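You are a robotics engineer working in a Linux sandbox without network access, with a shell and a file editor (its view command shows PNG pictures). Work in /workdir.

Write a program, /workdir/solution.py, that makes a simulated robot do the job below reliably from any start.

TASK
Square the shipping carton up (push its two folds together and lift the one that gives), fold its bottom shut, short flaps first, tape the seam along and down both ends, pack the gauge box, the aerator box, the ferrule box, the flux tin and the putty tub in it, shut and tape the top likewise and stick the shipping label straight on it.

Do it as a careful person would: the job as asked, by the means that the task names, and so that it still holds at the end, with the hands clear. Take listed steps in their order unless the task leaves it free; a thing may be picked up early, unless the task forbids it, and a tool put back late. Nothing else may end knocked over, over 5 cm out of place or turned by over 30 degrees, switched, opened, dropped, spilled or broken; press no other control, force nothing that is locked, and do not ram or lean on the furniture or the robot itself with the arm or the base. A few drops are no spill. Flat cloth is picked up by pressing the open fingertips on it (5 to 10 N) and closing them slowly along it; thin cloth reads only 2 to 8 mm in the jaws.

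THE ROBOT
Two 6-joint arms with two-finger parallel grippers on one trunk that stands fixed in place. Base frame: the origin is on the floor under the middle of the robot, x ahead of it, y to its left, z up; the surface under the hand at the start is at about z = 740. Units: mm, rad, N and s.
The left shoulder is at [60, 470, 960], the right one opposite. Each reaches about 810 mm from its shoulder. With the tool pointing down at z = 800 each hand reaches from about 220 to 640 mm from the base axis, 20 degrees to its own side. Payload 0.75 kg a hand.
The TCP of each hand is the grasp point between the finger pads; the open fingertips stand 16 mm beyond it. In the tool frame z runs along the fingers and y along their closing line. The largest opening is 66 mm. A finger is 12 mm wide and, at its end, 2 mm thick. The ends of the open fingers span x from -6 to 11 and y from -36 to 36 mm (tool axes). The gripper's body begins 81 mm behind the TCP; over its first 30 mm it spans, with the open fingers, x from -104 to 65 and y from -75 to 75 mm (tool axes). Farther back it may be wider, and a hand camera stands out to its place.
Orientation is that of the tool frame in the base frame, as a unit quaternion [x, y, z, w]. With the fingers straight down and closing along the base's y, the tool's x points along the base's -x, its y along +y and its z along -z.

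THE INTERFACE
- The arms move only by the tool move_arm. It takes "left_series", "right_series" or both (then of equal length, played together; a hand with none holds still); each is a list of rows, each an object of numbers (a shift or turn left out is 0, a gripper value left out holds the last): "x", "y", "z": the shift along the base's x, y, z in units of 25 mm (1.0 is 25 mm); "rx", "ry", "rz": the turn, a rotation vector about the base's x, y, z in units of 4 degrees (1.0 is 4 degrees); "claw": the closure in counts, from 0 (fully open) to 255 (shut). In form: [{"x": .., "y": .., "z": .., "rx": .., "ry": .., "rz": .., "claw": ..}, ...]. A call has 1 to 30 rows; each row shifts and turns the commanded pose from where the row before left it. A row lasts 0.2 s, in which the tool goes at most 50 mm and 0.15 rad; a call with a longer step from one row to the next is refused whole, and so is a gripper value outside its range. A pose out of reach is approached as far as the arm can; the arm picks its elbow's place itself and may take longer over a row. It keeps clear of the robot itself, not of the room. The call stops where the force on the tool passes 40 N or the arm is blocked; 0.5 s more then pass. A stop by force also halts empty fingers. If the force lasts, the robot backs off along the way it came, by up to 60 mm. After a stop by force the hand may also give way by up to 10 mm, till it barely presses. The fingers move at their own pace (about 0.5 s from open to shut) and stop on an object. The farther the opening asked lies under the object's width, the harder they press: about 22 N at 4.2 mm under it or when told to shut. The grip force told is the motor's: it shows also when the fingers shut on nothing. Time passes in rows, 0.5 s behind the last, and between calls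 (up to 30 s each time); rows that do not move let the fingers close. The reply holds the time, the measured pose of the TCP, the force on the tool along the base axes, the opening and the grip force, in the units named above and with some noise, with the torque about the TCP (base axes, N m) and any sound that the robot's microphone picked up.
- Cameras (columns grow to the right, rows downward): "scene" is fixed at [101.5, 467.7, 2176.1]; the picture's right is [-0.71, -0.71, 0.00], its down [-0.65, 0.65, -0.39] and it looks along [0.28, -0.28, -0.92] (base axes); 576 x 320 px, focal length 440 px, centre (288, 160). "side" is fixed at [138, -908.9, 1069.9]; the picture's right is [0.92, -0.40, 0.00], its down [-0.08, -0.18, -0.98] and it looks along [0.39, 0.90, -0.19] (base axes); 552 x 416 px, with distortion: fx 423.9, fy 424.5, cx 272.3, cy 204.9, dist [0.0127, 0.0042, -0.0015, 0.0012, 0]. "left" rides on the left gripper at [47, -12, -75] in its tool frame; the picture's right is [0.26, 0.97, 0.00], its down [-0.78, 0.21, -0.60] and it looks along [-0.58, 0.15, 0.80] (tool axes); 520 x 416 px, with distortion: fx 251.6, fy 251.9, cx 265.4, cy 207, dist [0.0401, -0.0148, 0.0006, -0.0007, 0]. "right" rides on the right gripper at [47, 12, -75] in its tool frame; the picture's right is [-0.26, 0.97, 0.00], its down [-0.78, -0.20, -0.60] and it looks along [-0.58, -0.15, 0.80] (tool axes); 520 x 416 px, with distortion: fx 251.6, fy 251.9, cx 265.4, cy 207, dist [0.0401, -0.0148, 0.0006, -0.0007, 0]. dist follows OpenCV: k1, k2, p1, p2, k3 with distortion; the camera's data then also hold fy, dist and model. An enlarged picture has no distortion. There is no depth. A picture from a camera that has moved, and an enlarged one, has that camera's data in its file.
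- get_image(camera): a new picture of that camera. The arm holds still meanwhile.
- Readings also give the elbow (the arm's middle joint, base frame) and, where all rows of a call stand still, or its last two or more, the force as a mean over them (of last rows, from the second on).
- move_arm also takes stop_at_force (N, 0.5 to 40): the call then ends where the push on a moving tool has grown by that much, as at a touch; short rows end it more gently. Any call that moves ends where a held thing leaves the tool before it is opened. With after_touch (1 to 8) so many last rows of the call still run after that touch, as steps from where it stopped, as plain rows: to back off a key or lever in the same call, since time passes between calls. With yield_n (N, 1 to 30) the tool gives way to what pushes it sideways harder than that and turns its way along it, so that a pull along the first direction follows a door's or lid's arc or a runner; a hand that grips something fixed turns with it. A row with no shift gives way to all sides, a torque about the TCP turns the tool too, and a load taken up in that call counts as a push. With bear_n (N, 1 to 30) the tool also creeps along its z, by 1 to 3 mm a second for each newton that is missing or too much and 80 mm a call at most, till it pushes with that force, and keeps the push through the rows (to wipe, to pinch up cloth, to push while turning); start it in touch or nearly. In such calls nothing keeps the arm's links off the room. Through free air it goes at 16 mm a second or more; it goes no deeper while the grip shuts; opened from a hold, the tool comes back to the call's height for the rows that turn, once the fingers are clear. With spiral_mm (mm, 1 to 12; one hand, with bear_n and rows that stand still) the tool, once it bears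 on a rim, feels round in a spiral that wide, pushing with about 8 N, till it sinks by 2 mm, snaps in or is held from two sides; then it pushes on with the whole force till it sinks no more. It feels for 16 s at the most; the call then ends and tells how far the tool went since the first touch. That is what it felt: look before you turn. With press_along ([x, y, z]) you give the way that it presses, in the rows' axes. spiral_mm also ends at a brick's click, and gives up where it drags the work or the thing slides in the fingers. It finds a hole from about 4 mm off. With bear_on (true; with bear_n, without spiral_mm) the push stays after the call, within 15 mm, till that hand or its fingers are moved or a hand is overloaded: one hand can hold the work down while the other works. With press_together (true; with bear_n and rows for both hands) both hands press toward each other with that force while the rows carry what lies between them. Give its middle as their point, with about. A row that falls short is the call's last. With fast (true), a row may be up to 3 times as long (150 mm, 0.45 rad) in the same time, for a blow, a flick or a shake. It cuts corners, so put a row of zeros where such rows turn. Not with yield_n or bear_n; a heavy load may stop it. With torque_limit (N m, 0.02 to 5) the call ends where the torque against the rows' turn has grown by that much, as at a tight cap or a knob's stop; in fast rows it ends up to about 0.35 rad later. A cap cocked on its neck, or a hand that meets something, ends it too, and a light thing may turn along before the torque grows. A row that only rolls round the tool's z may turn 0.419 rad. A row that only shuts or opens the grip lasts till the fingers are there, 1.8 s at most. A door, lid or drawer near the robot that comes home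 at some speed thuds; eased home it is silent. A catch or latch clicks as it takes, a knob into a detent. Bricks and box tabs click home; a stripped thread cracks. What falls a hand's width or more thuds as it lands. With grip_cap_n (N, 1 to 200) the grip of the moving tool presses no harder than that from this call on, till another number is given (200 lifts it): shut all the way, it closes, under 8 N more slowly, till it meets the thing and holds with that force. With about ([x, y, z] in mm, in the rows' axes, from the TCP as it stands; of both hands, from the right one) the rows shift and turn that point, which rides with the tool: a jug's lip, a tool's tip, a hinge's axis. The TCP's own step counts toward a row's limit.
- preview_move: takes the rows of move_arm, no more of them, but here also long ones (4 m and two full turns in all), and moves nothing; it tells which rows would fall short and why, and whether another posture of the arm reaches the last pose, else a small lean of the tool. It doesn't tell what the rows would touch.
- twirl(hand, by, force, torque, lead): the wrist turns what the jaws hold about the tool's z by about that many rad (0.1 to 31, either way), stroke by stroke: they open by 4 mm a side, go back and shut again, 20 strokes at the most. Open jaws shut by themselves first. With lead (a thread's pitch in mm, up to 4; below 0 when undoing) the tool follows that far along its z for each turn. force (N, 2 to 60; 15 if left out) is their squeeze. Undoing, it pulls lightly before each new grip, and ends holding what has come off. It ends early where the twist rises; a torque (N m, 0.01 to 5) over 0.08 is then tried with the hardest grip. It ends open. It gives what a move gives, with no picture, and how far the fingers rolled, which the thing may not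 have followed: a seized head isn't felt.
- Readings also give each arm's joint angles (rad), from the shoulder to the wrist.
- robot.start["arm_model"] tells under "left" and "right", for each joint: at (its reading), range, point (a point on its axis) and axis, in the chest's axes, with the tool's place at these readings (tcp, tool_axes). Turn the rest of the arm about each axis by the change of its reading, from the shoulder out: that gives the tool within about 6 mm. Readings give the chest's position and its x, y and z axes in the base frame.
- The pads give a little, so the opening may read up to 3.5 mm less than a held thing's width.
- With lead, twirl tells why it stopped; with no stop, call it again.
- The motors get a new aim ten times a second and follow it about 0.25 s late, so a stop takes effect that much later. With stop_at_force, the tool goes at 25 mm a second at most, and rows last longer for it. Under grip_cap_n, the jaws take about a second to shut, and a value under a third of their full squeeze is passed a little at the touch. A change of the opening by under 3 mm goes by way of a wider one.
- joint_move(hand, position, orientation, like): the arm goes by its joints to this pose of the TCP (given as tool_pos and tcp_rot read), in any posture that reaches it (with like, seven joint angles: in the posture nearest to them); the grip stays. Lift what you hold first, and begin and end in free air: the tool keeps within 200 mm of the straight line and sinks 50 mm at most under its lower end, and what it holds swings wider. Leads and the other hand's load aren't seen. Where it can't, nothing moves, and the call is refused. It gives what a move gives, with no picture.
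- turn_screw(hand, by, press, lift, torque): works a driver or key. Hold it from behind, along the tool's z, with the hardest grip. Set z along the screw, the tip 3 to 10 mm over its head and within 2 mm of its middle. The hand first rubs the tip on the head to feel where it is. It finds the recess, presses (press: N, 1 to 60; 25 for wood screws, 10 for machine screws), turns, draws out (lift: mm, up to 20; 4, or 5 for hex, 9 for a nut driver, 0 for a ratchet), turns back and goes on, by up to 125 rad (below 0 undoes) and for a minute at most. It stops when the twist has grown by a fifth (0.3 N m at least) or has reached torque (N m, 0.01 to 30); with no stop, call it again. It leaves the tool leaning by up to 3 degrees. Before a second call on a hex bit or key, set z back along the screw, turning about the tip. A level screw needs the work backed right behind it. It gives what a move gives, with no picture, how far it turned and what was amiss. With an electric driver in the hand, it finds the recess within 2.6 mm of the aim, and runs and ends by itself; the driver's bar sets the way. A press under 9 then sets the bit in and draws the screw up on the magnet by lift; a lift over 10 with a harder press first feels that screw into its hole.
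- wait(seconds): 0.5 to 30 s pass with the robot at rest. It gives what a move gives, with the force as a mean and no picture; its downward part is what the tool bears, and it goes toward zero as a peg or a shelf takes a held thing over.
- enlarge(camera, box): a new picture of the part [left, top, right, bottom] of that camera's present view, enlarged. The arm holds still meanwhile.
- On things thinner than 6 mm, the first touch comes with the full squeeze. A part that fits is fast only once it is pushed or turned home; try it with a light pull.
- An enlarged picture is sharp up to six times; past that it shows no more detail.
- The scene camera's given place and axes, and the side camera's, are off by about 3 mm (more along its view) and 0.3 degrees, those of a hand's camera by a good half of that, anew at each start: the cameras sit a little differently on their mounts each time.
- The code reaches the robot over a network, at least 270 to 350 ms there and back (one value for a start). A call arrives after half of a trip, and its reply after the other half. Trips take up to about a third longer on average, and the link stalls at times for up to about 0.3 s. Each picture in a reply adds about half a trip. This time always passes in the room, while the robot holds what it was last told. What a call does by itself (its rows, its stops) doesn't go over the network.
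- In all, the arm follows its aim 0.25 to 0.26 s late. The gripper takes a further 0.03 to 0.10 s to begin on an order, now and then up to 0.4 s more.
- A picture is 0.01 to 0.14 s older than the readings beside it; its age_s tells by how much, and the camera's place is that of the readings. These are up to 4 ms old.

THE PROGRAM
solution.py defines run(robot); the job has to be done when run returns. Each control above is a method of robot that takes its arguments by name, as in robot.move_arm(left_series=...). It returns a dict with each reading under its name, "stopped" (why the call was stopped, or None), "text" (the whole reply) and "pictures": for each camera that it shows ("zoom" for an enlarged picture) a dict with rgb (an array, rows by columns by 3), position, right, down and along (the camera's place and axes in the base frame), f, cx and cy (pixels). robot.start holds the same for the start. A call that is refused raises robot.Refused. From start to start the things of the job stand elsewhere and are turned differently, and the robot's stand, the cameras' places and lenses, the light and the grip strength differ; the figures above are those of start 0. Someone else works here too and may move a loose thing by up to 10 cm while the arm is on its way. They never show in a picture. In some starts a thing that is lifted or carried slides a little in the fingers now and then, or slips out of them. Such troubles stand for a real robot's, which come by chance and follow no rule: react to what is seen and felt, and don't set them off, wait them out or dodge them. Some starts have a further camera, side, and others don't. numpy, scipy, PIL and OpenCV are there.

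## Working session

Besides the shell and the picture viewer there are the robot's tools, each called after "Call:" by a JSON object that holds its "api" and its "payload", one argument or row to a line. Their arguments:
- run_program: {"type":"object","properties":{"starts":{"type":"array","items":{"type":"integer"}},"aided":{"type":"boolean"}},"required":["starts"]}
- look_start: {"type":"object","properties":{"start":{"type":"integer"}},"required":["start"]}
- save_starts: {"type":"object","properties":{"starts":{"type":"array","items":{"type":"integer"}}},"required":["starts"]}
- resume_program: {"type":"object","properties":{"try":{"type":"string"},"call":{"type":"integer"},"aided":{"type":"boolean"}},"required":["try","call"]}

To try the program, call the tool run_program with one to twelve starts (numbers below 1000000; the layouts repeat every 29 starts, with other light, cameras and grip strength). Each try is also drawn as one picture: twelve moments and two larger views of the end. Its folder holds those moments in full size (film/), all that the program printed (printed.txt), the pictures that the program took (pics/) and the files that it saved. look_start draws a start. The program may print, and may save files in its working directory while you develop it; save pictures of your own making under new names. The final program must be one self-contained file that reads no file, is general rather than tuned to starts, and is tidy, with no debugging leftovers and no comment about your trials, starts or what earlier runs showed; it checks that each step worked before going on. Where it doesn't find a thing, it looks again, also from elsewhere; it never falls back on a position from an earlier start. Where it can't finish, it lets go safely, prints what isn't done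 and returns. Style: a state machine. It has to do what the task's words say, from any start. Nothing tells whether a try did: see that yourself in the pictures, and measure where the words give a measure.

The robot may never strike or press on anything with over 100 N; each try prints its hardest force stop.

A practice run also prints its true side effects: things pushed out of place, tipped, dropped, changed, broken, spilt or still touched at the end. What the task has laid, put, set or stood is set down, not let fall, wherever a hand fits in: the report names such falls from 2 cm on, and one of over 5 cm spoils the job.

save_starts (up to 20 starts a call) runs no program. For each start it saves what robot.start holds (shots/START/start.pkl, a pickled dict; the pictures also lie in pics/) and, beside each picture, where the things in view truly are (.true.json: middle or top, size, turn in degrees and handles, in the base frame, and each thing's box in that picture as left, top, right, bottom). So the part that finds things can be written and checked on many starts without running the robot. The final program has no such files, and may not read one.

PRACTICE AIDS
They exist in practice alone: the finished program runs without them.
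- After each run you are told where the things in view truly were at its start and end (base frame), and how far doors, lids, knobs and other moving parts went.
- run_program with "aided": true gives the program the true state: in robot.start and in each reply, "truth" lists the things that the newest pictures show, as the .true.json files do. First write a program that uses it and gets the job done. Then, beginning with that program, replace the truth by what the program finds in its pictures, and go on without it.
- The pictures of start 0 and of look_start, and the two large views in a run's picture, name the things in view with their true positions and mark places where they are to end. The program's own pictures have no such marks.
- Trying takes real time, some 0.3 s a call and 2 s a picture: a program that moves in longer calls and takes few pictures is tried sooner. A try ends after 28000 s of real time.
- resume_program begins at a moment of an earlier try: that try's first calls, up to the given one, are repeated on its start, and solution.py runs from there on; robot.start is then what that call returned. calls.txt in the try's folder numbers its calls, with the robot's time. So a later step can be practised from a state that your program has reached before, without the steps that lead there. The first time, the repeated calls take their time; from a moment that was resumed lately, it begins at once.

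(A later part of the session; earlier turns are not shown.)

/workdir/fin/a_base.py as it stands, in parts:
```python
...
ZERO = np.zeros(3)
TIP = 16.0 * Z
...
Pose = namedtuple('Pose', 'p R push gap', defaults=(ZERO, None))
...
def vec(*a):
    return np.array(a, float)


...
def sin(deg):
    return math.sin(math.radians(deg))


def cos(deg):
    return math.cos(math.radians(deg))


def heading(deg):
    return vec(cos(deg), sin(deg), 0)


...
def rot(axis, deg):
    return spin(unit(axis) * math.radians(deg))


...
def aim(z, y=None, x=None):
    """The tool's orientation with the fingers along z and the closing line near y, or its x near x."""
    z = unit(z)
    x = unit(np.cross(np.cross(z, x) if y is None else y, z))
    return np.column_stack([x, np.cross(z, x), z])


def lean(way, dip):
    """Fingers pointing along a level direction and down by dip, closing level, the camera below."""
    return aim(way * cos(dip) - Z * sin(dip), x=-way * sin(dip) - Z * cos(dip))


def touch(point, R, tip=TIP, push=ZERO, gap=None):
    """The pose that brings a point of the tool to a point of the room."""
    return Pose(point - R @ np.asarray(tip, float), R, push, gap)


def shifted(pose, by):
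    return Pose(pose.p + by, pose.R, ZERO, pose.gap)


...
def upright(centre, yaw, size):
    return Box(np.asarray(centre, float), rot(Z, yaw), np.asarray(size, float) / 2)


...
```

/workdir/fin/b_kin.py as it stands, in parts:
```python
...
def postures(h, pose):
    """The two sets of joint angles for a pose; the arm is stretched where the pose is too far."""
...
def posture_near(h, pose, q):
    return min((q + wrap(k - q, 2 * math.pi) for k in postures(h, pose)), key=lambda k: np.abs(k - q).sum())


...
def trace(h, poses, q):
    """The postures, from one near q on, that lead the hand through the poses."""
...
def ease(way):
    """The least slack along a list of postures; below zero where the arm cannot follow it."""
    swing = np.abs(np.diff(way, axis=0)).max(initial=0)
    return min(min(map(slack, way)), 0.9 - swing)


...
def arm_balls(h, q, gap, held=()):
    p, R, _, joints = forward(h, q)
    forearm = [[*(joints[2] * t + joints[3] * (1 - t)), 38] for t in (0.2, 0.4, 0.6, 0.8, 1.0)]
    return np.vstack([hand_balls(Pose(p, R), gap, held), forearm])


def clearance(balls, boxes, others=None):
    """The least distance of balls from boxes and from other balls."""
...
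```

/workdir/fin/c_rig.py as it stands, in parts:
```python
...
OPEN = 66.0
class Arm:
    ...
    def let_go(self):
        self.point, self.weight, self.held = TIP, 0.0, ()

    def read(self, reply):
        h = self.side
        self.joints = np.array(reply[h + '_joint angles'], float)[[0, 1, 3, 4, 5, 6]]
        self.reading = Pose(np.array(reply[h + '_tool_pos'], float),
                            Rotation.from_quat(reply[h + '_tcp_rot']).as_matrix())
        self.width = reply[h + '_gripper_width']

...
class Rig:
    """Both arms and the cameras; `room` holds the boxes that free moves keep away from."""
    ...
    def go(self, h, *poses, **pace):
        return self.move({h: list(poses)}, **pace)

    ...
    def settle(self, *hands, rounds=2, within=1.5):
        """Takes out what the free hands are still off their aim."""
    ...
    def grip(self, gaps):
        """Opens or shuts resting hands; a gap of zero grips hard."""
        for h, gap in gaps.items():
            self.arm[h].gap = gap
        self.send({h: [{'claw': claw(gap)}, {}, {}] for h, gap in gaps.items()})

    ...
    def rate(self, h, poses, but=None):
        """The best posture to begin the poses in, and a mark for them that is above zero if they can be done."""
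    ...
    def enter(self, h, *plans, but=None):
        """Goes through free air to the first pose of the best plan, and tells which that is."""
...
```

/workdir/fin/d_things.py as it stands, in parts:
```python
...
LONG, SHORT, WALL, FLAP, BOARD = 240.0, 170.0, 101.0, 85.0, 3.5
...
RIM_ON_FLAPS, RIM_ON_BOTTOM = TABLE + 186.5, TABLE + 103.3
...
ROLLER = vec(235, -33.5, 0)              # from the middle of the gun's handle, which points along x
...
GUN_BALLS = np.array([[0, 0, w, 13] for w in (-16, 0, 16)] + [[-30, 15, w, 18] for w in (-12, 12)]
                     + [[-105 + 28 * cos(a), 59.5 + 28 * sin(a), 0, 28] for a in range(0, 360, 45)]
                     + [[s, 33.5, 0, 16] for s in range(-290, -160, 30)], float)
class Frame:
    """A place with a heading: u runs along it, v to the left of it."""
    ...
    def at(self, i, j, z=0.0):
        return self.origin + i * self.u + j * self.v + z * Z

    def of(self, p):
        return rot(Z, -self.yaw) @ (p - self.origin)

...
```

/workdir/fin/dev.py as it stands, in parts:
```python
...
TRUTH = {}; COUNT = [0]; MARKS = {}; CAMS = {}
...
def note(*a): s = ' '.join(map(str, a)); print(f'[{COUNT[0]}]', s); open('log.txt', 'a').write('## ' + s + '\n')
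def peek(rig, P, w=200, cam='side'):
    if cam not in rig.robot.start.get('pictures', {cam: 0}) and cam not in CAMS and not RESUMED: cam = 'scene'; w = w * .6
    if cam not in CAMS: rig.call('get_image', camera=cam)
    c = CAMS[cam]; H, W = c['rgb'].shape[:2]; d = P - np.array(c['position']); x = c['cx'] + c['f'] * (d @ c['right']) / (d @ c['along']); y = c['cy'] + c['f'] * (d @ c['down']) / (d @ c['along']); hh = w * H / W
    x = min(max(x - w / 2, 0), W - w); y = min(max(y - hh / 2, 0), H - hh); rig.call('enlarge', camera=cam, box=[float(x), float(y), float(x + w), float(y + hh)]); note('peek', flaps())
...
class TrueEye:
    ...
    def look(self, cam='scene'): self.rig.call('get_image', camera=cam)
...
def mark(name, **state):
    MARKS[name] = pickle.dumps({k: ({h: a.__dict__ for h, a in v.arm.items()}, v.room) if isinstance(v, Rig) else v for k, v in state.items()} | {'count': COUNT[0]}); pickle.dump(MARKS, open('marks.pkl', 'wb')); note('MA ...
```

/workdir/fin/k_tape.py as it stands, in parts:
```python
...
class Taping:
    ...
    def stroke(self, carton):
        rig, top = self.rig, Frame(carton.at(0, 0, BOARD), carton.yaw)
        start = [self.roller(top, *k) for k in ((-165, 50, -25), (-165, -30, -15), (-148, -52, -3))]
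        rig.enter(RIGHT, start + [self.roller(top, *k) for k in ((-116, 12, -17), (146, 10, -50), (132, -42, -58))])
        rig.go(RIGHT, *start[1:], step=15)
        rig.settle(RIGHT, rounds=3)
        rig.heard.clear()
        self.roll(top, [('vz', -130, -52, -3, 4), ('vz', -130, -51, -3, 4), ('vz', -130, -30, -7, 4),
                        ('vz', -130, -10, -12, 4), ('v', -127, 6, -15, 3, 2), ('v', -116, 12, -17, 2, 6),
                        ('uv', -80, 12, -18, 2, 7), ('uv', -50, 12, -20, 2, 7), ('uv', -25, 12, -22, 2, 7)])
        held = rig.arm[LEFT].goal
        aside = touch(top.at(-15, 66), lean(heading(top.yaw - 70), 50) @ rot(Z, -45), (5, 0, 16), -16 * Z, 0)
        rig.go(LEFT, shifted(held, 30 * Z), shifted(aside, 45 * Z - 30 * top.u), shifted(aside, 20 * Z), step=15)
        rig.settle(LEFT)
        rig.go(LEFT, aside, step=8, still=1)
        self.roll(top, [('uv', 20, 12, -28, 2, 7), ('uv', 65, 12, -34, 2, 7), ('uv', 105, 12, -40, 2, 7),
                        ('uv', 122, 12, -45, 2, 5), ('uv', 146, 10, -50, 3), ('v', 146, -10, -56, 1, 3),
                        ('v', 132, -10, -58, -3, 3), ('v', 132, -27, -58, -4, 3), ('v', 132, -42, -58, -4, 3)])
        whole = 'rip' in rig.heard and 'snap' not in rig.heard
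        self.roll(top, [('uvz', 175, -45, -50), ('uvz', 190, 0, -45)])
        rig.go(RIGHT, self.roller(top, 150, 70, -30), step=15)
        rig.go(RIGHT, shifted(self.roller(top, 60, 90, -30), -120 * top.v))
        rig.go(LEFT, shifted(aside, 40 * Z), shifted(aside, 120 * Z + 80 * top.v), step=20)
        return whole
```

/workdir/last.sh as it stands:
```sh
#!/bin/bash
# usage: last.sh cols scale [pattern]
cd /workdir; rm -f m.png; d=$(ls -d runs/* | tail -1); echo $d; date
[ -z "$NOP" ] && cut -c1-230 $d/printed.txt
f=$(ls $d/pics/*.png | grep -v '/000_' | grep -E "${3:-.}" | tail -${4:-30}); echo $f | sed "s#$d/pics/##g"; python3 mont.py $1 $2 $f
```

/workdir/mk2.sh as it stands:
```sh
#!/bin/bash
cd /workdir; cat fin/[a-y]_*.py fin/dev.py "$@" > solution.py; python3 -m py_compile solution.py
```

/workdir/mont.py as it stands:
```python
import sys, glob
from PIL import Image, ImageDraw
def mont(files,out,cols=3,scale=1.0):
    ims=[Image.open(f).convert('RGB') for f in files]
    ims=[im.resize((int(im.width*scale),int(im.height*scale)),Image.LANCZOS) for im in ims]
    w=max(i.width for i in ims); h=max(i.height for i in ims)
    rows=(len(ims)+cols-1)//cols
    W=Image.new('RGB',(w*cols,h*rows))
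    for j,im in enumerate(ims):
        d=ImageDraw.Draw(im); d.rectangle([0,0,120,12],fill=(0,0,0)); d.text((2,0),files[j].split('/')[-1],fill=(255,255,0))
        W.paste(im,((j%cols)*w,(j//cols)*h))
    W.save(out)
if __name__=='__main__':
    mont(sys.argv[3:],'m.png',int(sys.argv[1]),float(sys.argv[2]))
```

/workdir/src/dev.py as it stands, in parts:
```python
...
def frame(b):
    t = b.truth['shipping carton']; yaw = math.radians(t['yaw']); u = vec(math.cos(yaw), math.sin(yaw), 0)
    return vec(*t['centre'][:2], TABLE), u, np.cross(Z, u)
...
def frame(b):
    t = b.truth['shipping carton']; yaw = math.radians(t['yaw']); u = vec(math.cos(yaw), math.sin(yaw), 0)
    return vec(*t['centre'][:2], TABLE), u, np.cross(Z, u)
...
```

Call:
{"api": "resume_program", "payload": {
  "try": "035_start15",
  "call": 462,
  "aided": true
}}

```text
start 15: the program crashed; ended at 1056 s after 43 calls; force stops 0; side effects: sold putty on the floor; sold gun is still touched; sold putty was dropped, not set down; picture: runs/038_start15/film.png
truly, at the start (base frame, mm): shipping carton middle [488.0, -7.0, 742.0], turned -87.0 degrees; gauge box middle [335.0, 358.0, 758.0], turned 168.0 degrees; shipping carton inside top [443.0, -10.0, 828.0], turned -87.0 degrees; aerator box middle [601.0, 275.0, 755.0], turned -17.0 degrees; ferrule box middle [498.0, 234.0, 754.0], turned 122.0 degrees; flux tin middle [503.0, 367.0, 752.0], turned -37.0 degrees; putty tub middle [379.0, 246.0, 759.0], turned 8.0 degrees; shipping label middle [698.0, -391.0, 815.0], turned -83.0 degrees; shipping carton front bottom flap middle [394.0, -12.0, 742.0], turned to 0.0 degrees (shut 90.0, open 0.0); shipping carton left bottom flap middle [396.0, 23.0, 749.0],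 turned to 0.0 degrees (shut 90.0, open 0.0); shipping carton back bottom flap middle [402.0, -182.0, 752.0], turned to 0.0 degrees (shut 90.0, open 0.0); shipping carton left wall middle [486.0, 28.0, 749.0], turned to 2.0 degrees (shut 90.0, open 0.0); shipping carton right bottom flap middle [408.0, -217.0, 745.0], turned to -0.0 degrees (shut 90.0, open 0.0); shipping carton back wall middle [496.0, -177.0, 752.0], turned to 178.0 degrees (shut 90.0, open 0.0); shipping carton right wall middle [498.0, -212.0, 745.0], turned to 2.0 degrees (shut 90.0, open 0.0); shipping carton left top flap middle [576.0, 32.0, 749.0], turned to 0.0 degrees (shut 90.0, open 0.0)
truly, at the end (base frame, mm): shipping carton middle [357.0, -171.0, 792.0], turned 151.0 degrees; aerator box middle [601.0, 275.0, 755.0], turned -17.0 degrees; shipping label middle [698.0, -391.0, 815.0], turned -83.0 degrees; shipping carton right top flap middle [331.0, -57.0, 839.0], turned to 90.0 degrees (shut 90.0, open 0.0); shipping carton back top flap middle [421.0, -57.0, 843.0], turned to 90.3 degrees (shut 90.0, open 0.0); red tape gun middle [423.0, -118.0, 1006.0], turned -32.0 degrees; shipping carton front top flap middle [378.0, -133.0, 843.0], turned to 90.3 degrees (shut 90.0, open 0.0); shipping carton right wall middle [293.0, -35.0, 792.0], turned to 89.8 degrees (shut 90.0, open 0.0); shipping carton back wall middle [442.0, -19.0, 792.0], turned to 90.2 degrees (shut 90.0, open 0.0); shipping carton left top flap middle [468.0, -134.0, 838.0], turned to 91.0 degrees (shut 90.0, open 0.0); shipping carton left wall middle [506.0, -155.0, 792.0], turned to 89.8 degrees (shut 90.0, open 0.0); leaflet middle [793.0, 28.0, 873.0], turned -97.0 degrees
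truly, parts that move: shipping carton front bottom flap turns from 90 (shut) to 0 (open) degrees: 0 at the start, 0 to 90 on the way, 90 at the end; shipping carton left bottom flap turns from 90 (shut) to 0 (open) degrees: 0 at the start, 0 to 89.7 on the way, 89.7 at the end; shipping carton back bottom flap turns from 90 (shut) to 0 (open) degrees: 0 at the start, 0 to 90 on the way, 90 at the end; shipping carton left wall turns from 90 (shut) to 0 (open) degrees: 2 at the start, 2 to 89.8 on the way, 89.8 at the end; shipping carton right bottom flap turns from 90 (shut) to 0 (open) degrees: -0 at the start, -0 to -0 on the way, -0 at the end; shipping carton back wall turns from 90 (shut) to 0 (open) degrees: 178 at the start, 90.2 to 178 on the way, 90.2 at the end; shipping carton right wall turns from 90 (shut) to 0 (open) degrees: 2 at the start, 2 to 89.8 on the way, 89.8 at the end; shipping carton left top flap turns from 90 (shut) to 0 (open) degrees: 0 at the start, 0 to 91 on the way, 91 at the end
[469] carton bb=90 bt=48 fb=90 ft=51 lb=90 lt=91 lw=90 rt=87 [[357.0, -171.0, 792.0], 151.0, 90]
[470] gun [457, -481, 769] 10
[474] gun [457.0, -481.0, 769.0] 10.0
[489] carton bb=90 bt=90 fb=90 ft=90 lb=90 lt=91 lw=90 rt=90 [[357.0, -171.0, 792.0], 151.0, 90]
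[494] (-130, -52, -3, 4) [-122.    4.  -56.] [-1. -0.  4.] ['rip'] 21.9
[495] (-130, -51, -3, 4) [-120.    2.  -53.] [-2. -2.  5.] ['rip'] 21.9
[496] (-130, -30, -7, 4) [-120.   -1.  -31.] [-2. -1.  6.] ['rip', 'snap, rip'] 21.9
[497] (-130, -10, -12, 4) [-119.   -1.  -10.] [-1. -0.  6.] ['snap, rip', 'rip'] 21.9
[498] (-127, 6, -15, 3, 2) [-115.    1.    4.] [-1. -1.  6.] ['snap, rip', 'rip'] 21.9
[499] (-116, 12, -17, 2, 6) [-110.   -5.    7.] [0. 2. 6.] ['rip', 'rip'] 21.9
[500] (-80, 12, -18, 2, 7) [-64.   4.  11.] [ 8. -6.  6.] ['rip', 'rip'] 23.1
[501] (-50, 12, -20, 2, 7) [-46.  -1.  10.] [11. -6.  6.] ['rip', 'rip'] 22.9
[502] (-25, 12, -22, 2, 7) [-22.  -1.  10.] [14. -7.  6.] ['rip', 'rip'] 22.8
[504] peek bb=90 bt=90 fb=90 ft=90 lb=90 lt=91 lw=90 rt=90 [[357.0, -171.0, 792.0], 151.0, 90]
Traceback (most recent call last):
  File "solution.py", line 690, in run
    note('whole', tape.stroke(c)); rig.go(LEFT, shifted(rig.arm[LEFT].goal, 150 * Y + 50 * Z)); tape.put_back(); peek(rig, c.origin, 150, 'scene'); peek(rig, c.origin, 220); mark('taped', rig=rig)
                  ~~~~~~~~~~~^^^
  File "solution.py", line 617, in stroke
    rig.go(LEFT, shifted(held, 30 * Z), shifted(aside, 45 * Z - 30 * top.u), shifted(aside, 20 * Z), step=15)
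    ~~~~~~^^^^^^^^^^^^^^^^^^^^^^^^^^^^^^^^^^^^^^^^^^^^^^^^^^^^^^^^^^^^^^^^^^^^^^^^^^^^^^^^^^^^^^^^^^^^^^^^^^^
  File "solution.py", line 361, in go
    return self.move({h: list(poses)}, **pace)
           ~~~~~~~~~^^^^^^^^^^^^^^^^^^^^^^^^^^
  File "solution.py", line 357, in move
    raise Trouble('a move was cut short: ' + why[:90])
<run_path>.Trouble: a move was cut short: out of reach
```

```bash
cd /workdir && cut -c1-260 runs/038_start15/log.txt; NOP=1 ./last.sh 2 1 'zoom|right|scene' 6
```

```text
== 464 move_arm 3 lr t972.6
   l p[320. -48. 955.] miss[ 2. -1.  2.] r0 trim[0. 0. 0.] F[ 0. -1. -4.] push[0. 0. 0.] w66.0 q[ 1.31  0.45  1.46  2.32 -0.8  -1.95]
   r p[ 289. -210. 1105.] miss[-0. -2. -8.] r1 trim[0. 0. 0.] F[ 2. -0. -4.] push[0. 0. 0.] w40.6 q[ 0.64 -0.57  2.16  0.48  0.77 -0.63]
== 465 joint_move  t973.7
   l p[321. -50. 958.] miss[ 1. -0. -1.] r0 trim[0. 0. 0.] F[-0.  3. -3.] push[0. 0. 0.] w66.0 q[ 1.31  0.45  1.46  2.32 -0.81 -1.95]
== 466 move_arm 1 l t974.8
   l p[321. -50. 961.] miss[ 1.  0. -3.] r0 trim[0. 0. 0.] F[-1.  1. -3.] push[0. 0. 0.] w66.0 q[ 1.31  0.45  1.45  2.32 -0.81 -1.95]
== 467 joint_move  t975.9
   r p[ 289. -211. 1106.] miss[-1. -2. -9.] r1 trim[0. 0. 0.] F[4. 3. 3.] push[0. 0. 0.] w40.6 q[ 0.64 -0.57  2.15  0.47  0.78 -0.64]
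== 468 move_arm 1 r t977.0
   r p[ 289. -211. 1105.] miss[-1. -1. -9.] r1 trim[0. 0. 0.] F[3. 4. 3.] push[0. 0. 0.] w40.6 q[ 0.64 -0.57  2.15  0.47  0.78 -0.64]
== 469 get_image scene
## carton bb=90 bt=48 fb=90 ft=51 lb=90 lt=91 lw=90 rt=87 [[357.0, -171.0, 792.0], 151.0, 90]
== 470 get_image scene
## gun [457, -481, 769] 10
== 471 move_arm 30 r t985.0
   r p[ 433. -415.  994.] miss[  -5. -167.  -62.] r83 trim[0. 0. 0.] F[1. 0. 4.] push[0. 0. 0.] w40.6 q[-0.12 -0.29  2.26  0.79  0.67  0.8 ]
== 472 move_arm 18 r t989.7
   r p[ 427. -580.  930.] miss[ 1. -2.  2.] r1 trim[0. 0. 0.] F[1. 0. 2.] push[0. 0. 0.] w65.9 q[-0.56 -0.13  2.32  0.97  0.6   1.68]
== 473 move_arm 6 r t991.8
   r p[ 420. -534.  828.] miss[ 2. -1.  2.] r1 trim[0. 0. 0.] F[ 1. -0.  3.] push[0. 0. 0.] w65.9 q[-0.41  0.11  2.52  1.91  0.4   0.76]
== 474 get_image right
## gun [457.0, -481.0, 769.0] 10.0
== 475 move_arm 3 r t993.9
   r p[ 415. -502.  799.] miss[ 2. -2.  1.] r1 trim[0. 0. 0.] F[ 2. -1.  4.] push[0. 0. 0.] w65.9 q[-0.28  0.2   2.58  2.4   0.44  0.35]
== 476 move_arm 2 r t995.1
   r p[ 415. -502.  798.] miss[ 2. -2.  2.] r1 trim[ 2. -2.  1.] F[-4.  2.  2.] push[0. 0. 0.] w65.9 q[-0.28  0.2   2.58  2.4   0.44  0.35]
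== 477 move_arm 2 r t996.4
   r p[ 419. -507.  800.] miss[-2.  3. -0.] r1 trim[ 3. -5.  3.] F[-1.  0. -6.] push[0. 0. 0.] w65.9 q[-0.3   0.2   2.57  2.34  0.43  0.4 ]
== 478 move_arm 5 r t998.3
   r p[ 420. -508.  758.] miss[-3.  4. -3.] r0 trim[ 3. -5.  3.] F[-2.  1.  5.] push[0. 0. 0.] w65.9 q[-0.3   0.39  2.56  2.59  0.58  0.12]
== 479 move_arm 2 r t999.5
   r p[ 414. -504.  754.] miss[3. 0. 1.] r0 trim[-0. -1.  0.] F[ 2. -2.  3.] push[0. 0. 0.] w65.9 q[-0.29  0.4   2.58  2.62  0.6   0.1 ]
== 480 move_arm 2 r t1000.8
   r p[ 416. -503.  754.] miss[ 1. -1.  2.] r1 trim[ 3. -1.  1.] F[-4. -0.  1.] push[0. 0. 0.] w65.9 q[-0.29  0.4   2.57  2.62  0.59  0.1 ]
== 481 move_arm 3 r t1002.6
   r p[ 418. -502.  754.] miss[-1. -2.  1.] r0 trim[ 3. -1.  1.] F[-3. -0.  2.] push[0. 0. 0.] w21.7 q[-0.28  0.4   2.57  2.62  0.59  0.1 ]
== 482 move_arm 17 r t1007.0
   r p[ 432. -582.  932.] miss[-1. -1.  3.] r0 trim[ 3. -1.  1.] F[ 0.  1. -8.] push[0. 0. 0.] w21.8 q[-0.56 -0.12  2.29  0.95  0.61  1.7 ]
== 483 get_image right
== 484 move_arm 1 l t1008.6
   l p[332. -59. 951.] miss[-1. -2. -1.] r0 trim[0. 0. 0.] F[-2. 10. -0.] push[0. 0. 0.] w66.0 q[ 1.29  0.49  1.41  2.34 -0.78 -2.  ]
== 485 move_arm 1 l t1009.6
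   l p[333. -57. 919.] miss[-5. -5.  0.] r1 trim[0. 0. 0.] F[ 0. -1.  3.] push[0. 0. 0.] w66.0 q[ 1.28  0.53  1.46  2.27 -0.73 -1.91]
== 486 move_arm 2 l t1010.9
   l p[323. -65. 919.] miss[ 4.  3. -0.] r0 trim[-5. -5.  0.] F[-1. 10. -0.] push[0. 0. 0.] w66.0 q[ 1.31  0.54  1.44  2.28 -0.75 -1.91]
== 487 move_arm 2 l t1012.2
   l p[324. -63. 914.] miss[4. 1. 5.] r0 trim[-1. -1. -0.] F[ 2. -8. -1.] push[0. 0. 0.] w66.0 q[ 1.3   0.54  1.45  2.28 -0.73 -1.91]
== 488 move_arm 13 l t1015.7
   l p[326. -61. 851.] miss[ 1. -1.  2.] r1 trim[-1. -1. -0.] F[-3.  4. 21.] push[  0.   0. -14.] w65.3 q[ 1.3   0.64  1.5   2.14 -0.64 -1.72]
== 489 get_image scene
## carton bb=90 bt=90 fb=90 ft=90 lb=90 lt=91 lw=90 rt=90 [[357.0, -171.0, 792.0], 151.0, 90]
== 490 move_arm 30 r t1023.3
   r p[ 543. -236.  952.] miss[ -6.  55. -60.] r110 trim[0. 0. 0.] F[-9. -0. -8.] push[0. 0. 0.] w21.8 q[ 0.06 -0.02  1.67  0.32  0.9   0.67]
== 491 move_arm 29 r t1029.9
   r p[ 536. -180.  886.] miss[ 1. -1.  6.] r1 trim[0. 0. 0.] F[11.  8. -2.] push[0. 0. 0.] w21.8 q[ 0.63  0.16  1.48 -0.06  0.78 -0.56]
== 492 move_arm 9 r t1032.6
   r p[ 526. -173.  793.] miss[0. 2. 1.] r0 trim[0. 0. 0.] F[-10.  -4.  -5.] push[0. 0. 0.] w21.8 q[ 0.39  0.4   1.38  0.49  0.88 -0.92]
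== 493 move_arm 2 r t1033.8
   r p[ 527. -172.  795.] miss[-1.  0. -1.] r0 trim[0. 2. 1.] F[-8. -2. -5.] push[0. 0. 0.] w21.8 q[ 0.39  0.41  1.37  0.49  0.89 -0.92]
== 494 move_arm 5 r t1035.8
   r p[ 505. -155.  790.] miss[ 5. -7.  4.] r2 trim[0. 2. 1.] F[16.  1. -4.] push[-3.  2.  0.] w21.9 q[ 0.43  0.38  1.42  0.49  0.85 -0.86]
   !! heard: rip
## (-130, -52, -3, 4) [-122.    4.  -56.] [-1. -0.  4.] ['rip'] 21.9
== 495 move_arm 1 r t1036.9
   r p[ 503. -156.  793.] miss[ 7. -7.  2.] r2 trim[-1. -0.  4.] F[15.  3. -6.] push[-3.  2.  0.] w21.9 q[ 0.43  0.37  1.43  0.49  0.85 -0.86]
## (-130, -51, -3, 4) [-120.    2.  -53.] [-2. -2.  5.] ['rip'] 21.9
== 496 move_arm 6 r t1039.1
   r p[ 500. -159.  815.] miss[10. -4.  1.] r3 trim[-2. -2.  5.] F[10.  1. -7.] push[-3.  2.  0.] w21.9 q[ 0.47  0.3   1.45  0.4   0.85 -0.79]
   !! heard: snap, rip
## (-130, -30, -7, 4) [-120.   -1.  -31.] [-2. -1.  6.] ['rip', 'snap, rip'] 21.9
== 497 move_arm 6 r t1041.3
   r p[ 500. -158.  836.] miss[10. -5. -0.] r3 trim[-2. -1.  6.] F[16.  3. -3.] push[-3.  2.  0.] w21.9 q[ 0.53  0.24  1.48  0.26  0.82 -0.69]
   !! heard: rip
## (-130, -10, -12, 4) [-119.   -1.  -10.] [-1. -0.  6.] ['snap, rip', 'rip'] 21.9
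== 498 move_arm 5 r t1043.2
   r p[ 497. -155.  850.] miss[10. -6.  2.] r2 trim[-1. -0.  6.] F[11.  4. -1.] push[-3.  1. -2.] w21.9 q[ 0.58  0.21  1.48  0.17  0.81 -0.63]
## (-127, 6, -15, 3, 2) [-115.    1.    4.] [-1. -1.  6.] ['snap, rip', 'rip'] 21.9
== 499 move_arm 5 r t1045.2
   r p[ 490. -157.  853.] miss[8. 1. 5.] r2 trim[-1. -1.  6.] F[11.  4.  1.] push[-2.  1. -6.] w21.9 q[ 0.63  0.17  1.53  0.09  0.79 -0.56]
   !! heard: rip
## (-116, 12, -17, 2, 6) [-110.   -5.    7.] [0. 2. 6.] ['rip', 'rip'] 21.9
== 500 move_arm 9 r t1047.9
   r p[ 455. -127.  857.] miss[ 12. -11.   1.] r2 trim[0. 2. 6.] F[8. 5. 4.] push[-2.  1. -7.] w23.1 q[ 0.74  0.13  1.57 -0.02  0.78 -0.41]
   !! heard: rip
## (-80, 12, -18, 2, 7) [-64.   4.  11.] [ 8. -6.  6.] ['rip', 'rip'] 23.1
== 501 move_arm 8 r t1050.5
   r p[ 436. -123.  856.] miss[ 4. -1.  2.] r3 trim[ 8. -6.  6.] F[7. 5. 5.] push[-2.  1. -7.] w22.9 q[ 0.81  0.09  1.63 -0.13  0.76 -0.28]
   !! heard: rip
## (-50, 12, -20, 2, 7) [-46.  -1.  10.] [11. -6.  6.] ['rip', 'rip'] 22.9
== 502 move_arm 7 r t1052.8
   r p[ 415. -112.  856.] miss[ 3. -0.  2.] r3 trim[11. -6.  6.] F[6. 7. 2.] push[-2.  1. -7.] w22.8 q[ 0.9   0.08  1.67 -0.25  0.76 -0.14]
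   !! heard: rip
## (-25, 12, -22, 2, 7) [-22.  -1.  10.] [14. -7.  6.] ['rip', 'rip'] 22.8
== 503 get_image side
== 504 enlarge side
## peek bb=90 bt=90 fb=90 ft=90 lb=90 lt=91 lw=90 rt=90 [[357.0, -171.0, 792.0], 151.0, 90]
== 505 move_arm 14 l t1056.3
   l p[357. -44. 882.] miss[ 62.   6. -14.] r26 trim[-1. -1. -0.] F[ 2. -7. -2.] push[0. 0. 0.] w30.6 q[ 1.07  0.51  1.55  3.05 -0.41 -2.81]
   !! left hand out of reach, approached as far as the arm can: row 8 (row 8: joint 4 at its end (1 is at the shoulder); short by 12.0 mm and 0.087 rad)
runs/038_start15
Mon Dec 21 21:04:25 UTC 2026
536_scene.png 537_scene.png 541_right.png 550_right.png 556_scene.png 571_zoom.png
```

View /workdir/m.png

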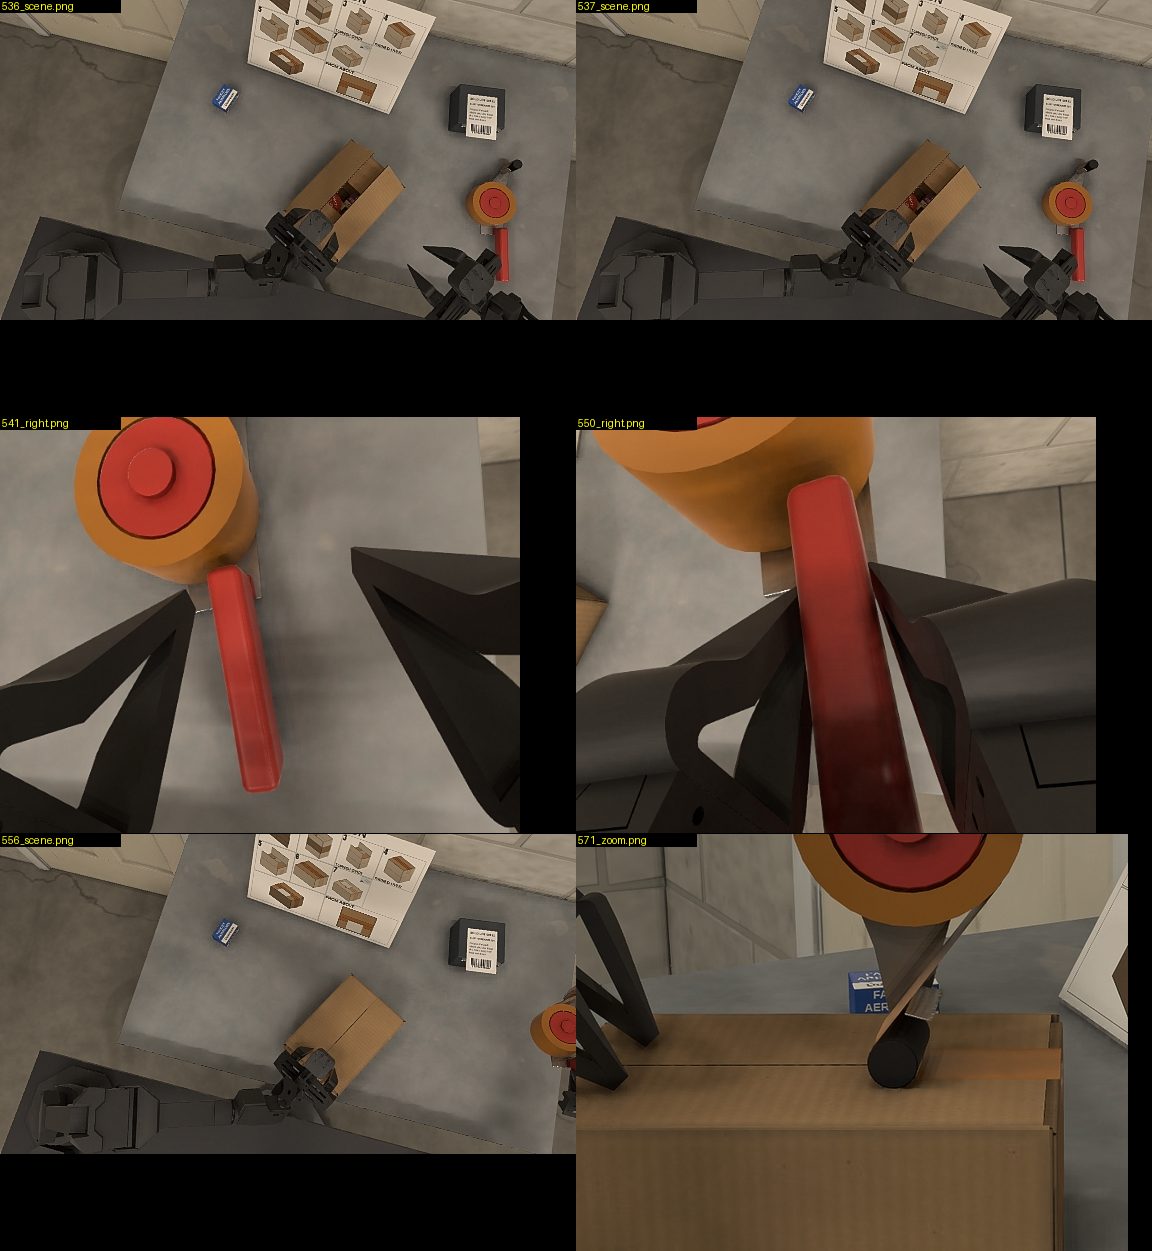

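```bash
cd /workdir && cat > t19.py <<'EOF'
import sys
exec(''.join(open(f'fin/{f}').read() for f in ('a_base.py','b_kin.py','c_rig.py','d_things.py')))
np.set_printoptions(suppress=True, precision=2, linewidth=200)
point=vec(121.5,34.8,155.8)*0+0
# gun in hand: grasp orientation & droop 14
def inhand(droop=14):
    u=X; R=aim(u*cos(48)-Z*sin(48),x=u); p=vec(40,0,-2); G=rot(Y,droop)
    return R.T@(G@(ROLLER-p)), R.T@G
pt,G=inhand(); print(pt)
held=(np.column_stack([pt+GUN_BALLS[:,:3]@G.T,GUN_BALLS[:,3]]),)
def roller(top,s,z,slant):
    nose=rot(top.v,slant)@-Z; R=np.column_stack([nose,np.cross(-top.v,nose),-top.v])@G.T
    return touch(top.at(-s,0,z),R,pt)
res={}
for z in (RIM_ON_FLAPS,RIM_ON_BOTTOM):
  for C,yaw in (((410,-105),-28),((396,-98),-29),((420,-90),-24),((400,-115),-32)):
    top=Frame(vec(*C,z+BOARD),yaw)
    rs=[roller(top,*k) for k in ((-25,12,-22),(20,12,-28),(65,12,-34),(105,12,-40),(146,10,-50),(132,-42,-58),(175,-45,-50),(190,0,-45),(150,70,-30))]
    q=max(postures(RIGHT,rs[0]),key=lambda q:ease(trace(RIGHT,rs,q))); way=trace(RIGHT,rs,q)
    RB=np.vstack([arm_balls(RIGHT,k,22,held) for k in way])
    hold=touch(top.at(-85,0),lean(top.u,45),(9,0,16))
    for az in (-40,-55,-70,-85):
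      for dip in (30,40,50,60):
        for roll in (-90,-60,-30,0,30,60,90):
          for uu,vv in ((-15,66),(15,66)):
            a=touch(top.at(uu,vv),lean(heading(yaw+az),dip)@rot(Z,roll),(5,0,16))
            path=[hold,shifted(hold,30*Z),shifted(a,45*Z-30*top.u),a,shifted(a,40*Z)]
            w=max((trace(LEFT,path,q) for q in postures(LEFT,hold)),key=ease)
            e2=max(ease(trace(LEFT,path[2:],q)) for q in postures(LEFT,path[2]))
            cl=clearance(arm_balls(LEFT,posture_near(LEFT,a,w[-1]),0),[],RB)
            res.setdefault((az,dip,roll,uu),[]).append((ease(w),e2,cl))
rows=[(k,*np.min(v,0)) for k,v in res.items()]
for r in sorted(rows,key=lambda r:-min(r[1],(r[3]+5)/100))[:12]: print(r[0],np.array(r[1:]))
print()
for r in sorted(rows,key=lambda r:-min(r[2],(r[3]+5)/100))[:8]: print(r[0],np.array(r[1:]))
EOF
OMP_NUM_THREADS=1 timeout 500 python3 t19.py; cat exp/e7.py | sed -n 1,200p | grep -n -i -A28 "label" | head -70
```

```text
[110.7   33.5  160.54]
(-55, 50, -90, -15) [ 0.41  0.46 32.94]
(-70, 40, -90, -15) [ 0.34  0.36 36.39]
(-70, 50, -90, -15) [ 0.33  0.33 35.55]
(-40, 50, -90, 15) [ 0.37  0.37 27.22]
(-55, 50, -90, 15) [ 0.32  0.32 32.92]
(-70, 50, -60, -15) [ 0.32  0.32 34.33]
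(-55, 40, -90, 15) [ 0.3   0.38 37.11]
(-55, 50, -60, -15) [ 0.35  0.45 24.51]
(-55, 50, -60, 15) [ 0.3   0.3  24.41]
(-70, 50, -30, -15) [ 0.29  0.32 33.36]
(-40, 50, -90, -15) [ 0.29  0.29 26.56]
(-55, 50, -30, 15) [ 0.26  0.3  22.48]

(-55, 30, -90, -15) [ 0.12  0.43 37.05]
(-55, 30, -60, -15) [-0.37  0.43 35.96]
(-55, 30, -30, -15) [-0.69  0.43 34.89]
(-55, 30, 60, 15) [-0.7  0.4 34.6]
(-55, 30, 90, 15) [-0.57  0.4  34.56]
(-55, 30, 30, 15) [-0.73  0.39 34.5 ]
(-70, 40, 90, -15) [-0.65  0.39 34.39]
(-55, 40, -60, -15) [ 0.19  0.39 35.19]
40:def label(b):
41:    h = 'right'; t = b.truth['shipping label']; c = np.array(t['centre']); a = vec(cos(t['yaw'] + 90), sin(t['yaw'] + 90), 0); s = np.cross(Z, a)
42-    z = a * cos(22) - Z * sin(22); P = c - 51 * a; o, u, v = frame(b); a2 = rot(Z, 50) @ a; E = o + 200 * u
43-    opts = [[(P - 70 * a + 90 * Z, aim(z, x=k * s)), (P, aim(z, x=k * s)), (P - 100 * a + 60 * Z, aim(z, x=k * s)), (E + 100 * Z, rot(Z, 50) @ aim(z, x=k * s)), (E + 34 * Z, aim(a2 * cos(45) - Z * sin(45), x=k * np.cross(Z, a2)))] for k in (1, -1)]
44-    W = opts[b.enter(h, *opts)]; b.go(h, P - 50 * a + 2 * Z, claw={h: 130}); b.settle([h]); b.pic(h)
45-    b.go(h, P, step=8); b.settle([h]); b.pic(h); b.claw(h, 255); b.show('shut', [h]); b.pic(h)
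46:    b.by(h, 15 * Z - 10 * a, step=4, still=2); b.show('up', [h]); b.pic(h); print(b.truth['shipping label'])
47:    b.by(h, 50 * Z - 100 * a, step=8, still=2); b.show('off', [h]); b.pic(h); print(b.truth['shipping label'])
48:    b.go(h, *W[3], step=20); b.pic(h); b.zp('side', o + 150 * u + 60 * Z, 150); print(b.truth['shipping label'])
49:    b.go(h, *W[4], step=5); b.show('laid', [h]); b.pic(h); b.zp('side', o + 150 * u + 30 * Z, 150); print(b.truth['shipping label'])
50-    RL = aim(-Z * sin(50) + u * cos(50), x=-u); L = E + 80 * a2
51-    b.go('left', *tip(L + 70 * Z, RL), claw={'left': 100}); b.go('left', *tip(L + 18 * Z, RL, -10 * Z), step=5); b.show('pin'); b.pic(h)
52:    b.claw(h, 170); b.pic(h); b.by(h, -40 * a2, step=4, still=1); b.show('out'); b.pic(h); b.by('left', 60 * Z); b.pic(h); print(b.truth['shipping label'])
53-def run(robot):
54-    b = Bot(robot)
55-    try:
56-        if b.key == (465, 8): square(b, 1, (130,))
57:        elif b.key == (475, 35): label(b)
58-        else: square(b, 2, (150,))
59-    finally: b.save()
```

```bash
cd /workdir && python3 - <<'EOF'
s=open('fin/k_tape.py').read()
s=s.replace("""touch(top.at(-15, 66), lean(heading(top.yaw - 70), 50) @ rot(Z, -45), (5, 0, 16), -16 * Z, 0)""","""touch(top.at(-15, 66), lean(heading(top.yaw - 55), 50) @ rot(Z, -90), TIP, -16 * Z, 0)""")
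s=s.replace("((-165, 50, -25), (-165, -30, -15), (-148, -52, -3))","((-165, 50, -25), (-165, -30, -15), (-150, -64, -3))")
s=s.replace("[('vz', -130, -52, -3, 4), ('vz', -130, -51, -3, 4), ('vz', -130, -30, -7, 4),","[('v', -130, -50, -3, 4), ('vz', -130, -30, -7, 4),")
open('fin/k_tape.py','w').write(s)
EOF
cat > fin/l_label.py <<'EOF'

# ---------------------------------------------------------------- the label

class Labelling:
    """The right hand takes the label by its free end, lays it on the near flap and rubs it down."""

    ACROSS = -40   # from the seam to the label's middle

    def __init__(self, rig, eye):
        self.rig, self.eye, self.arm = rig, eye, rig.arm[RIGHT]
        self.roll = None

    def hand(self, frame, dip, roll):
        return lean(frame.u, dip) @ rot(Z, roll)

    def picks(self, label, roll):
        pinch = Pose(label.at(-51, 0), self.hand(label, 22, roll), ZERO, 32)
        return [shifted(pinch, 70 * Z - 70 * label.u), shifted(pinch, 2 * Z - 50 * label.u), pinch,
                shifted(pinch, 15 * Z - 10 * label.u), shifted(pinch, 100 * Z - 100 * label.u)]

    def lays(self, top, roll):
        R = self.hand(top, 28, roll)
        arc = [touch(top.at(55 - 89 * cos(a), self.ACROSS, 89 * sin(a)), R) for a in (55, 45, 35, 25, 15, 6)]
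        return [shifted(arc[0], 50 * Z), shifted(arc[0], 20 * Z), *arc]

    def take(self, top):
        rig, label = self.rig, self.eye.label()
        self.roll = max((90, -90), key=lambda k: min(rig.rate(RIGHT, self.picks(label, k))[0],
                                                     rig.rate(RIGHT, self.lays(top, k))[0]))
        rig.enter(RIGHT, self.picks(label, self.roll))
        _, before, pinch, up, away = self.picks(self.eye.label(close=True), self.roll)
        rig.go(RIGHT, before, step=15)
        rig.settle(RIGHT)
        rig.go(RIGHT, pinch, step=8)
        rig.settle(RIGHT)
        rig.grip({RIGHT: 0})
        rig.go(RIGHT, up._replace(gap=None), step=4)
        rig.go(RIGHT, away._replace(gap=None), step=10)
        self.arm.held = (np.array([[0, 0, 50, 40]]),)

    def lay(self, top):
        rig = self.rig
        high, over, *arc = self.lays(top, self.roll)
        rig.enter(RIGHT, [high, over, *arc])
        rig.go(RIGHT, over, step=15)
        rig.settle(RIGHT, rounds=3)
        rig.follow({RIGHT: arc}, step=5)
        rig.go(RIGHT, shifted(arc[-1], 5 * Z)._replace(gap=12), still=2)
        rig.go(RIGHT, shifted(arc[-1], 5 * Z - 40 * top.u), shifted(arc[-1], 60 * Z - 50 * top.u), step=4)
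        self.arm.let_go()
EOF
cat >> exp/e23.py <<'EOF'
    global CC; CC = c
    L = Labelling(rig, eye); top = Frame(c.at(0, 0, BOARD), c.yaw); rig.room['feeder'] = upright((720, -388, 777), 7, (100, 110, 75))
    L.take(top); eye.look(RIGHT); note(TRUTH['shipping label']); mark('label', rig=rig); L.lay(top); eye.look(); note(TRUTH['shipping label'], top.of(np.array(TRUTH['shipping label']['centre'])))
    peek(rig, c.origin, 120, 'scene'); peek(rig, c.origin, 170)
    R = lean(heading(90), 50); rig.enter(RIGHT, [Pose(top.at(190, -60, 40), R @ rot(Z, k), ZERO, OPEN) for k in (0,)], [Pose(top.at(190, -60, 40), R @ rot(Z, 180), ZERO, OPEN)]); eye.look(RIGHT)
_follow = Rig.follow
def follow(self, paths, **k):
    n = len(paths[RIGHT])
    for i in range(0, n, 2): _follow(self, {RIGHT: paths[RIGHT][i:i + 2]}, **k); peek(self, CC.at(0, -40, 30), 170)
Rig.follow = follow
EOF
./mk2.sh exp/e23.py
```

```text
(no output)
```

Call:
{"api": "resume_program", "payload": {
  "try": "035_start15",
  "call": 462,
  "aided": true
}}

```text
start 15: the program crashed; ended at 1054 s after 41 calls; force stops 0; side effects: sold putty on the floor; sold gun is still touched; sold putty was dropped, not set down; picture: runs/039_start15/film.png
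truly, at the start (base frame, mm): shipping carton middle [488.0, -7.0, 742.0], turned -87.0 degrees; gauge box middle [335.0, 358.0, 758.0], turned 168.0 degrees; shipping carton inside top [443.0, -10.0, 828.0], turned -87.0 degrees; aerator box middle [601.0, 275.0, 755.0], turned -17.0 degrees; ferrule box middle [498.0, 234.0, 754.0], turned 122.0 degrees; flux tin middle [503.0, 367.0, 752.0], turned -37.0 degrees; putty tub middle [379.0, 246.0, 759.0], turned 8.0 degrees; shipping label middle [698.0, -391.0, 815.0], turned -83.0 degrees; shipping carton front bottom flap middle [394.0, -12.0, 742.0], turned to 0.0 degrees (shut 90.0, open 0.0); shipping carton left bottom flap middle [396.0, 23.0, 749.0], turned to 0.0 degrees (shut 90.0, open 0.0); shipping carton back bottom flap middle [402.0, -182.0, 752.0], turned to 0.0 degrees (shut 90.0, open 0.0); shipping carton left wall middle [486.0, 28.0, 749.0], turned to 2.0 degrees (shut 90.0, open 0.0); shipping carton right bottom flap middle [408.0, -217.0, 745.0], turned to -0.0 degrees (shut 90.0, open 0.0); shipping carton back wall middle [496.0, -177.0, 752.0], turned to 178.0 degrees (shut 90.0, open 0.0); shipping carton right wall middle [498.0, -212.0, 745.0], turned to 2.0 degrees (shut 90.0, open 0.0); shipping carton left top flap middle [576.0, 32.0, 749.0], turned to 0.0 degrees (shut 90.0, open 0.0)
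truly, at the end (base frame, mm): shipping carton middle [357.0, -171.0, 792.0], turned 151.0 degrees; aerator box middle [601.0, 275.0, 755.0], turned -17.0 degrees; shipping label middle [698.0, -391.0, 815.0], turned -83.0 degrees; shipping carton right top flap middle [331.0, -57.0, 839.0], turned to 90.0 degrees (shut 90.0, open 0.0); shipping carton back top flap middle [421.0, -57.0, 843.0], turned to 90.3 degrees (shut 90.0, open 0.0); red tape gun middle [425.0, -115.0, 1006.0], turned -26.0 degrees; shipping carton front top flap middle [378.0, -133.0, 843.0], turned to 90.3 degrees (shut 90.0, open 0.0); shipping carton right wall middle [293.0, -36.0, 792.0], turned to 89.9 degrees (shut 90.0, open 0.0); shipping carton back wall middle [442.0, -19.0, 792.0], turned to 90.1 degrees (shut 90.0, open 0.0); shipping carton left top flap middle [468.0, -134.0, 838.0], turned to 91.0 degrees (shut 90.0, open 0.0); shipping carton left wall middle [506.0, -155.0, 792.0], turned to 89.9 degrees (shut 90.0, open 0.0); leaflet middle [793.0, 28.0, 873.0], turned -97.0 degrees
truly, parts that move: shipping carton front bottom flap turns from 90 (shut) to 0 (open) degrees: 0 at the start, 0 to 90 on the way, 90 at the end; shipping carton left bottom flap turns from 90 (shut) to 0 (open) degrees: 0 at the start, 0 to 89.7 on the way, 89.7 at the end; shipping carton back bottom flap turns from 90 (shut) to 0 (open) degrees: 0 at the start, 0 to 90 on the way, 90 at the end; shipping carton left wall turns from 90 (shut) to 0 (open) degrees: 2 at the start, 2 to 89.9 on the way, 89.9 at the end; shipping carton right bottom flap turns from 90 (shut) to 0 (open) degrees: -0 at the start, -0 to -0 on the way, -0 at the end; shipping carton back wall turns from 90 (shut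) to 0 (open) degrees: 178 at the start, 90.1 to 178 on the way, 90.1 at the end; shipping carton right wall turns from 90 (shut) to 0 (open) degrees: 2 at the start, 2 to 89.9 on the way, 89.9 at the end; shipping carton left top flap turns from 90 (shut) to 0 (open) degrees: 0 at the start, 0 to 91 on the way, 91 at the end
[469] carton bb=90 bt=48 fb=90 ft=51 lb=90 lt=91 lw=90 rt=87 [[357.0, -171.0, 792.0], 151.0, 90]
[470] gun [457, -481, 769] 10
[474] gun [457.0, -481.0, 769.0] 10.0
[489] carton bb=90 bt=90 fb=90 ft=90 lb=90 lt=91 lw=90 rt=90 [[357.0, -171.0, 792.0], 151.0, 90]
[493] (-130, -50, -3, 4) [-122.   -2.  -54.] [1. 1. 0.] ['rip'] 21.7
[494] (-130, -30, -7, 4) [-120.    2.  -37.] [-0. -0.  5.] ['rip', 'snap, rip'] 22.2
[495] (-130, -10, -12, 4) [-119.    1.  -12.] [-1. -1.  6.] ['snap, rip', 'rip'] 22.2
[496] (-127, 6, -15, 3, 2) [-118.   -3.    1.] [1. 1. 6.] ['snap, rip', 'rip'] 22.2
[497] (-116, 12, -17, 2, 6) [-117.   -7.    4.] [3. 5. 6.] ['rip', 'rip'] 22.2
[498] (-80, 12, -18, 2, 7) [-66.   8.  14.] [ 9. -4.  6.] ['rip', 'rip, rip'] 22.8
[499] (-50, 12, -20, 2, 7) [-48.   1.  14.] [10. -6.  6.] ['rip, rip', 'rip'] 22.7
[500] (-25, 12, -22, 2, 7) [-23.   1.  13.] [10. -7.  6.] ['rip', 'rip'] 22.7
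[502] peek bb=90 bt=90 fb=90 ft=90 lb=90 lt=91 lw=90 rt=90 [[357.0, -171.0, 792.0], 151.0, 90]
Traceback (most recent call last):
  File "solution.py", line 740, in run
    note('whole', tape.stroke(c)); rig.go(LEFT, shifted(rig.arm[LEFT].goal, 150 * Y + 50 * Z)); tape.put_back(); peek(rig, c.origin, 150, 'scene'); peek(rig, c.origin, 220); mark('taped', rig=rig)
                  ~~~~~~~~~~~^^^
  File "solution.py", line 617, in stroke
    rig.go(LEFT, shifted(held, 30 * Z), shifted(aside, 45 * Z - 30 * top.u), shifted(aside, 20 * Z), step=15)
    ~~~~~~^^^^^^^^^^^^^^^^^^^^^^^^^^^^^^^^^^^^^^^^^^^^^^^^^^^^^^^^^^^^^^^^^^^^^^^^^^^^^^^^^^^^^^^^^^^^^^^^^^^
  File "solution.py", line 361, in go
    return self.move({h: list(poses)}, **pace)
           ~~~~~~~~~^^^^^^^^^^^^^^^^^^^^^^^^^^
  File "solution.py", line 357, in move
    raise Trouble('a move was cut short: ' + why[:90])
<run_path>.Trouble: a move was cut short: out of reach
```

```bash
cd /workdir && tail -3 runs/039_start15/log.txt | cut -c1-250; for r in 024 026 027 030 031; do echo == $r; cut -c1-170 runs/${r}_*/printed.txt | grep -n -E "rip|snap" | head -14; done
```

```text
== 503 move_arm 16 l t1054.3
   l p[362. -39. 883.] miss[ 54.   4. -17.] r26 trim[-1. -2. -0.] F[  5. -10.  -3.] push[0. 0. 0.] w25.7 q[ 1.06  0.52  1.51  3.06 -0.5  -2.28]
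   !! left hand out of reach, approached as far as the arm can: row 10 (row 10: joint 4 at its end (1 is at the shoulder); short by 10.0 mm and 0.105 rad)
== 024
11:     ['heard: rip']
15:     ['heard: rip, rip, rip']
32:     ['heard: rip']
== 026
2:207 (-34, 12, -21) roller [-5.  6. 14.] phi -17 w [0. 3.] F [ -4. -11.   6.] 22.0 ['rip'] [0. 0. 0. 0.]
5:210 (-10, 12, -24) roller [20.  5. 13.] phi -20 w [1. 3.] F [-4. -9.  4.] 22.0 ['rip'] [0. 0. 0. 0.]
6:211 (60, 12, -30) roller [68.  3. 12.] phi -26 w [0. 3.] F [-2. -5.  0.] 22.0 ['rip'] [-34.  -8.   0.   0.]
7:212 (100, 12, -38) roller [97.  1. 11.] phi -35 w [1. 2.] F [-2. -1.  4.] 21.9 ['rip'] [-32.  -9.   0.   0.]
9:215 (118, 12, -42) roller [114.   2.  10.] phi -39 w [1. 3.] F [-2.  4. -0.] 21.9 ['rip'] [-29. -10.   0.   0.]
16:221 (132, -15, -50) roller [103.  -3.   8.] phi -53 w [-0.  2.] F [ 2. -1.  8.] 21.9 ['rip'] [-18.  -4. -27.   0.]
18:223 (132, -40, -50) roller [ 91.  -6. -13.] phi -56 w [-1.  2.] F [ 1. -3. 13.] 24.8 ['rip'] [-18.   0. -46.   0.]
20:225 (132, -62, -50) roller [ 91.  -0. -55.] phi -56 w [-2.  2.] F [ 2. -4. 15.] 35.3 ['rip'] [-18.   0. -51.   0.]
== 027
8:225 (132, -30, -52) roller [127.  -1. -30.] phi -50 w [-1.  3.] F [ 14. -10.  -5.] 23.5 ['snap, rip'] [-29. -10.   0.]
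== 030
5:222 (132, -10, -58) roller [130.  -1. -10.] phi -56 w [-1.  3.] F [ 7. -0.  1.] 23.2 ['rip'] [-29.  -9.   0.]
9:226 (132, -42, -58) roller [125.   0. -38.] phi -56 w [-1.  3.] F [10.  1.  0.] 23.6 ['rip'] [-29.  -9.  -3.]
29:244 (150, 60, -30) roller [150.  -2.  63.] phi -30 w [0. 3.] F [ 0. -0. -8.] 23.0 ['snap'] [-11.  -9.  -8.]
== 031
5:220 (132, -10, -58) roller [130.  -2. -10.] phi -56 ['rip']
6:221 (132, -27, -58) roller [127.   0. -26.] phi -56 ['rip']
14:236 (150, 70, -30) roller [151.  -4.  87.] phi -30 ['snap']
```

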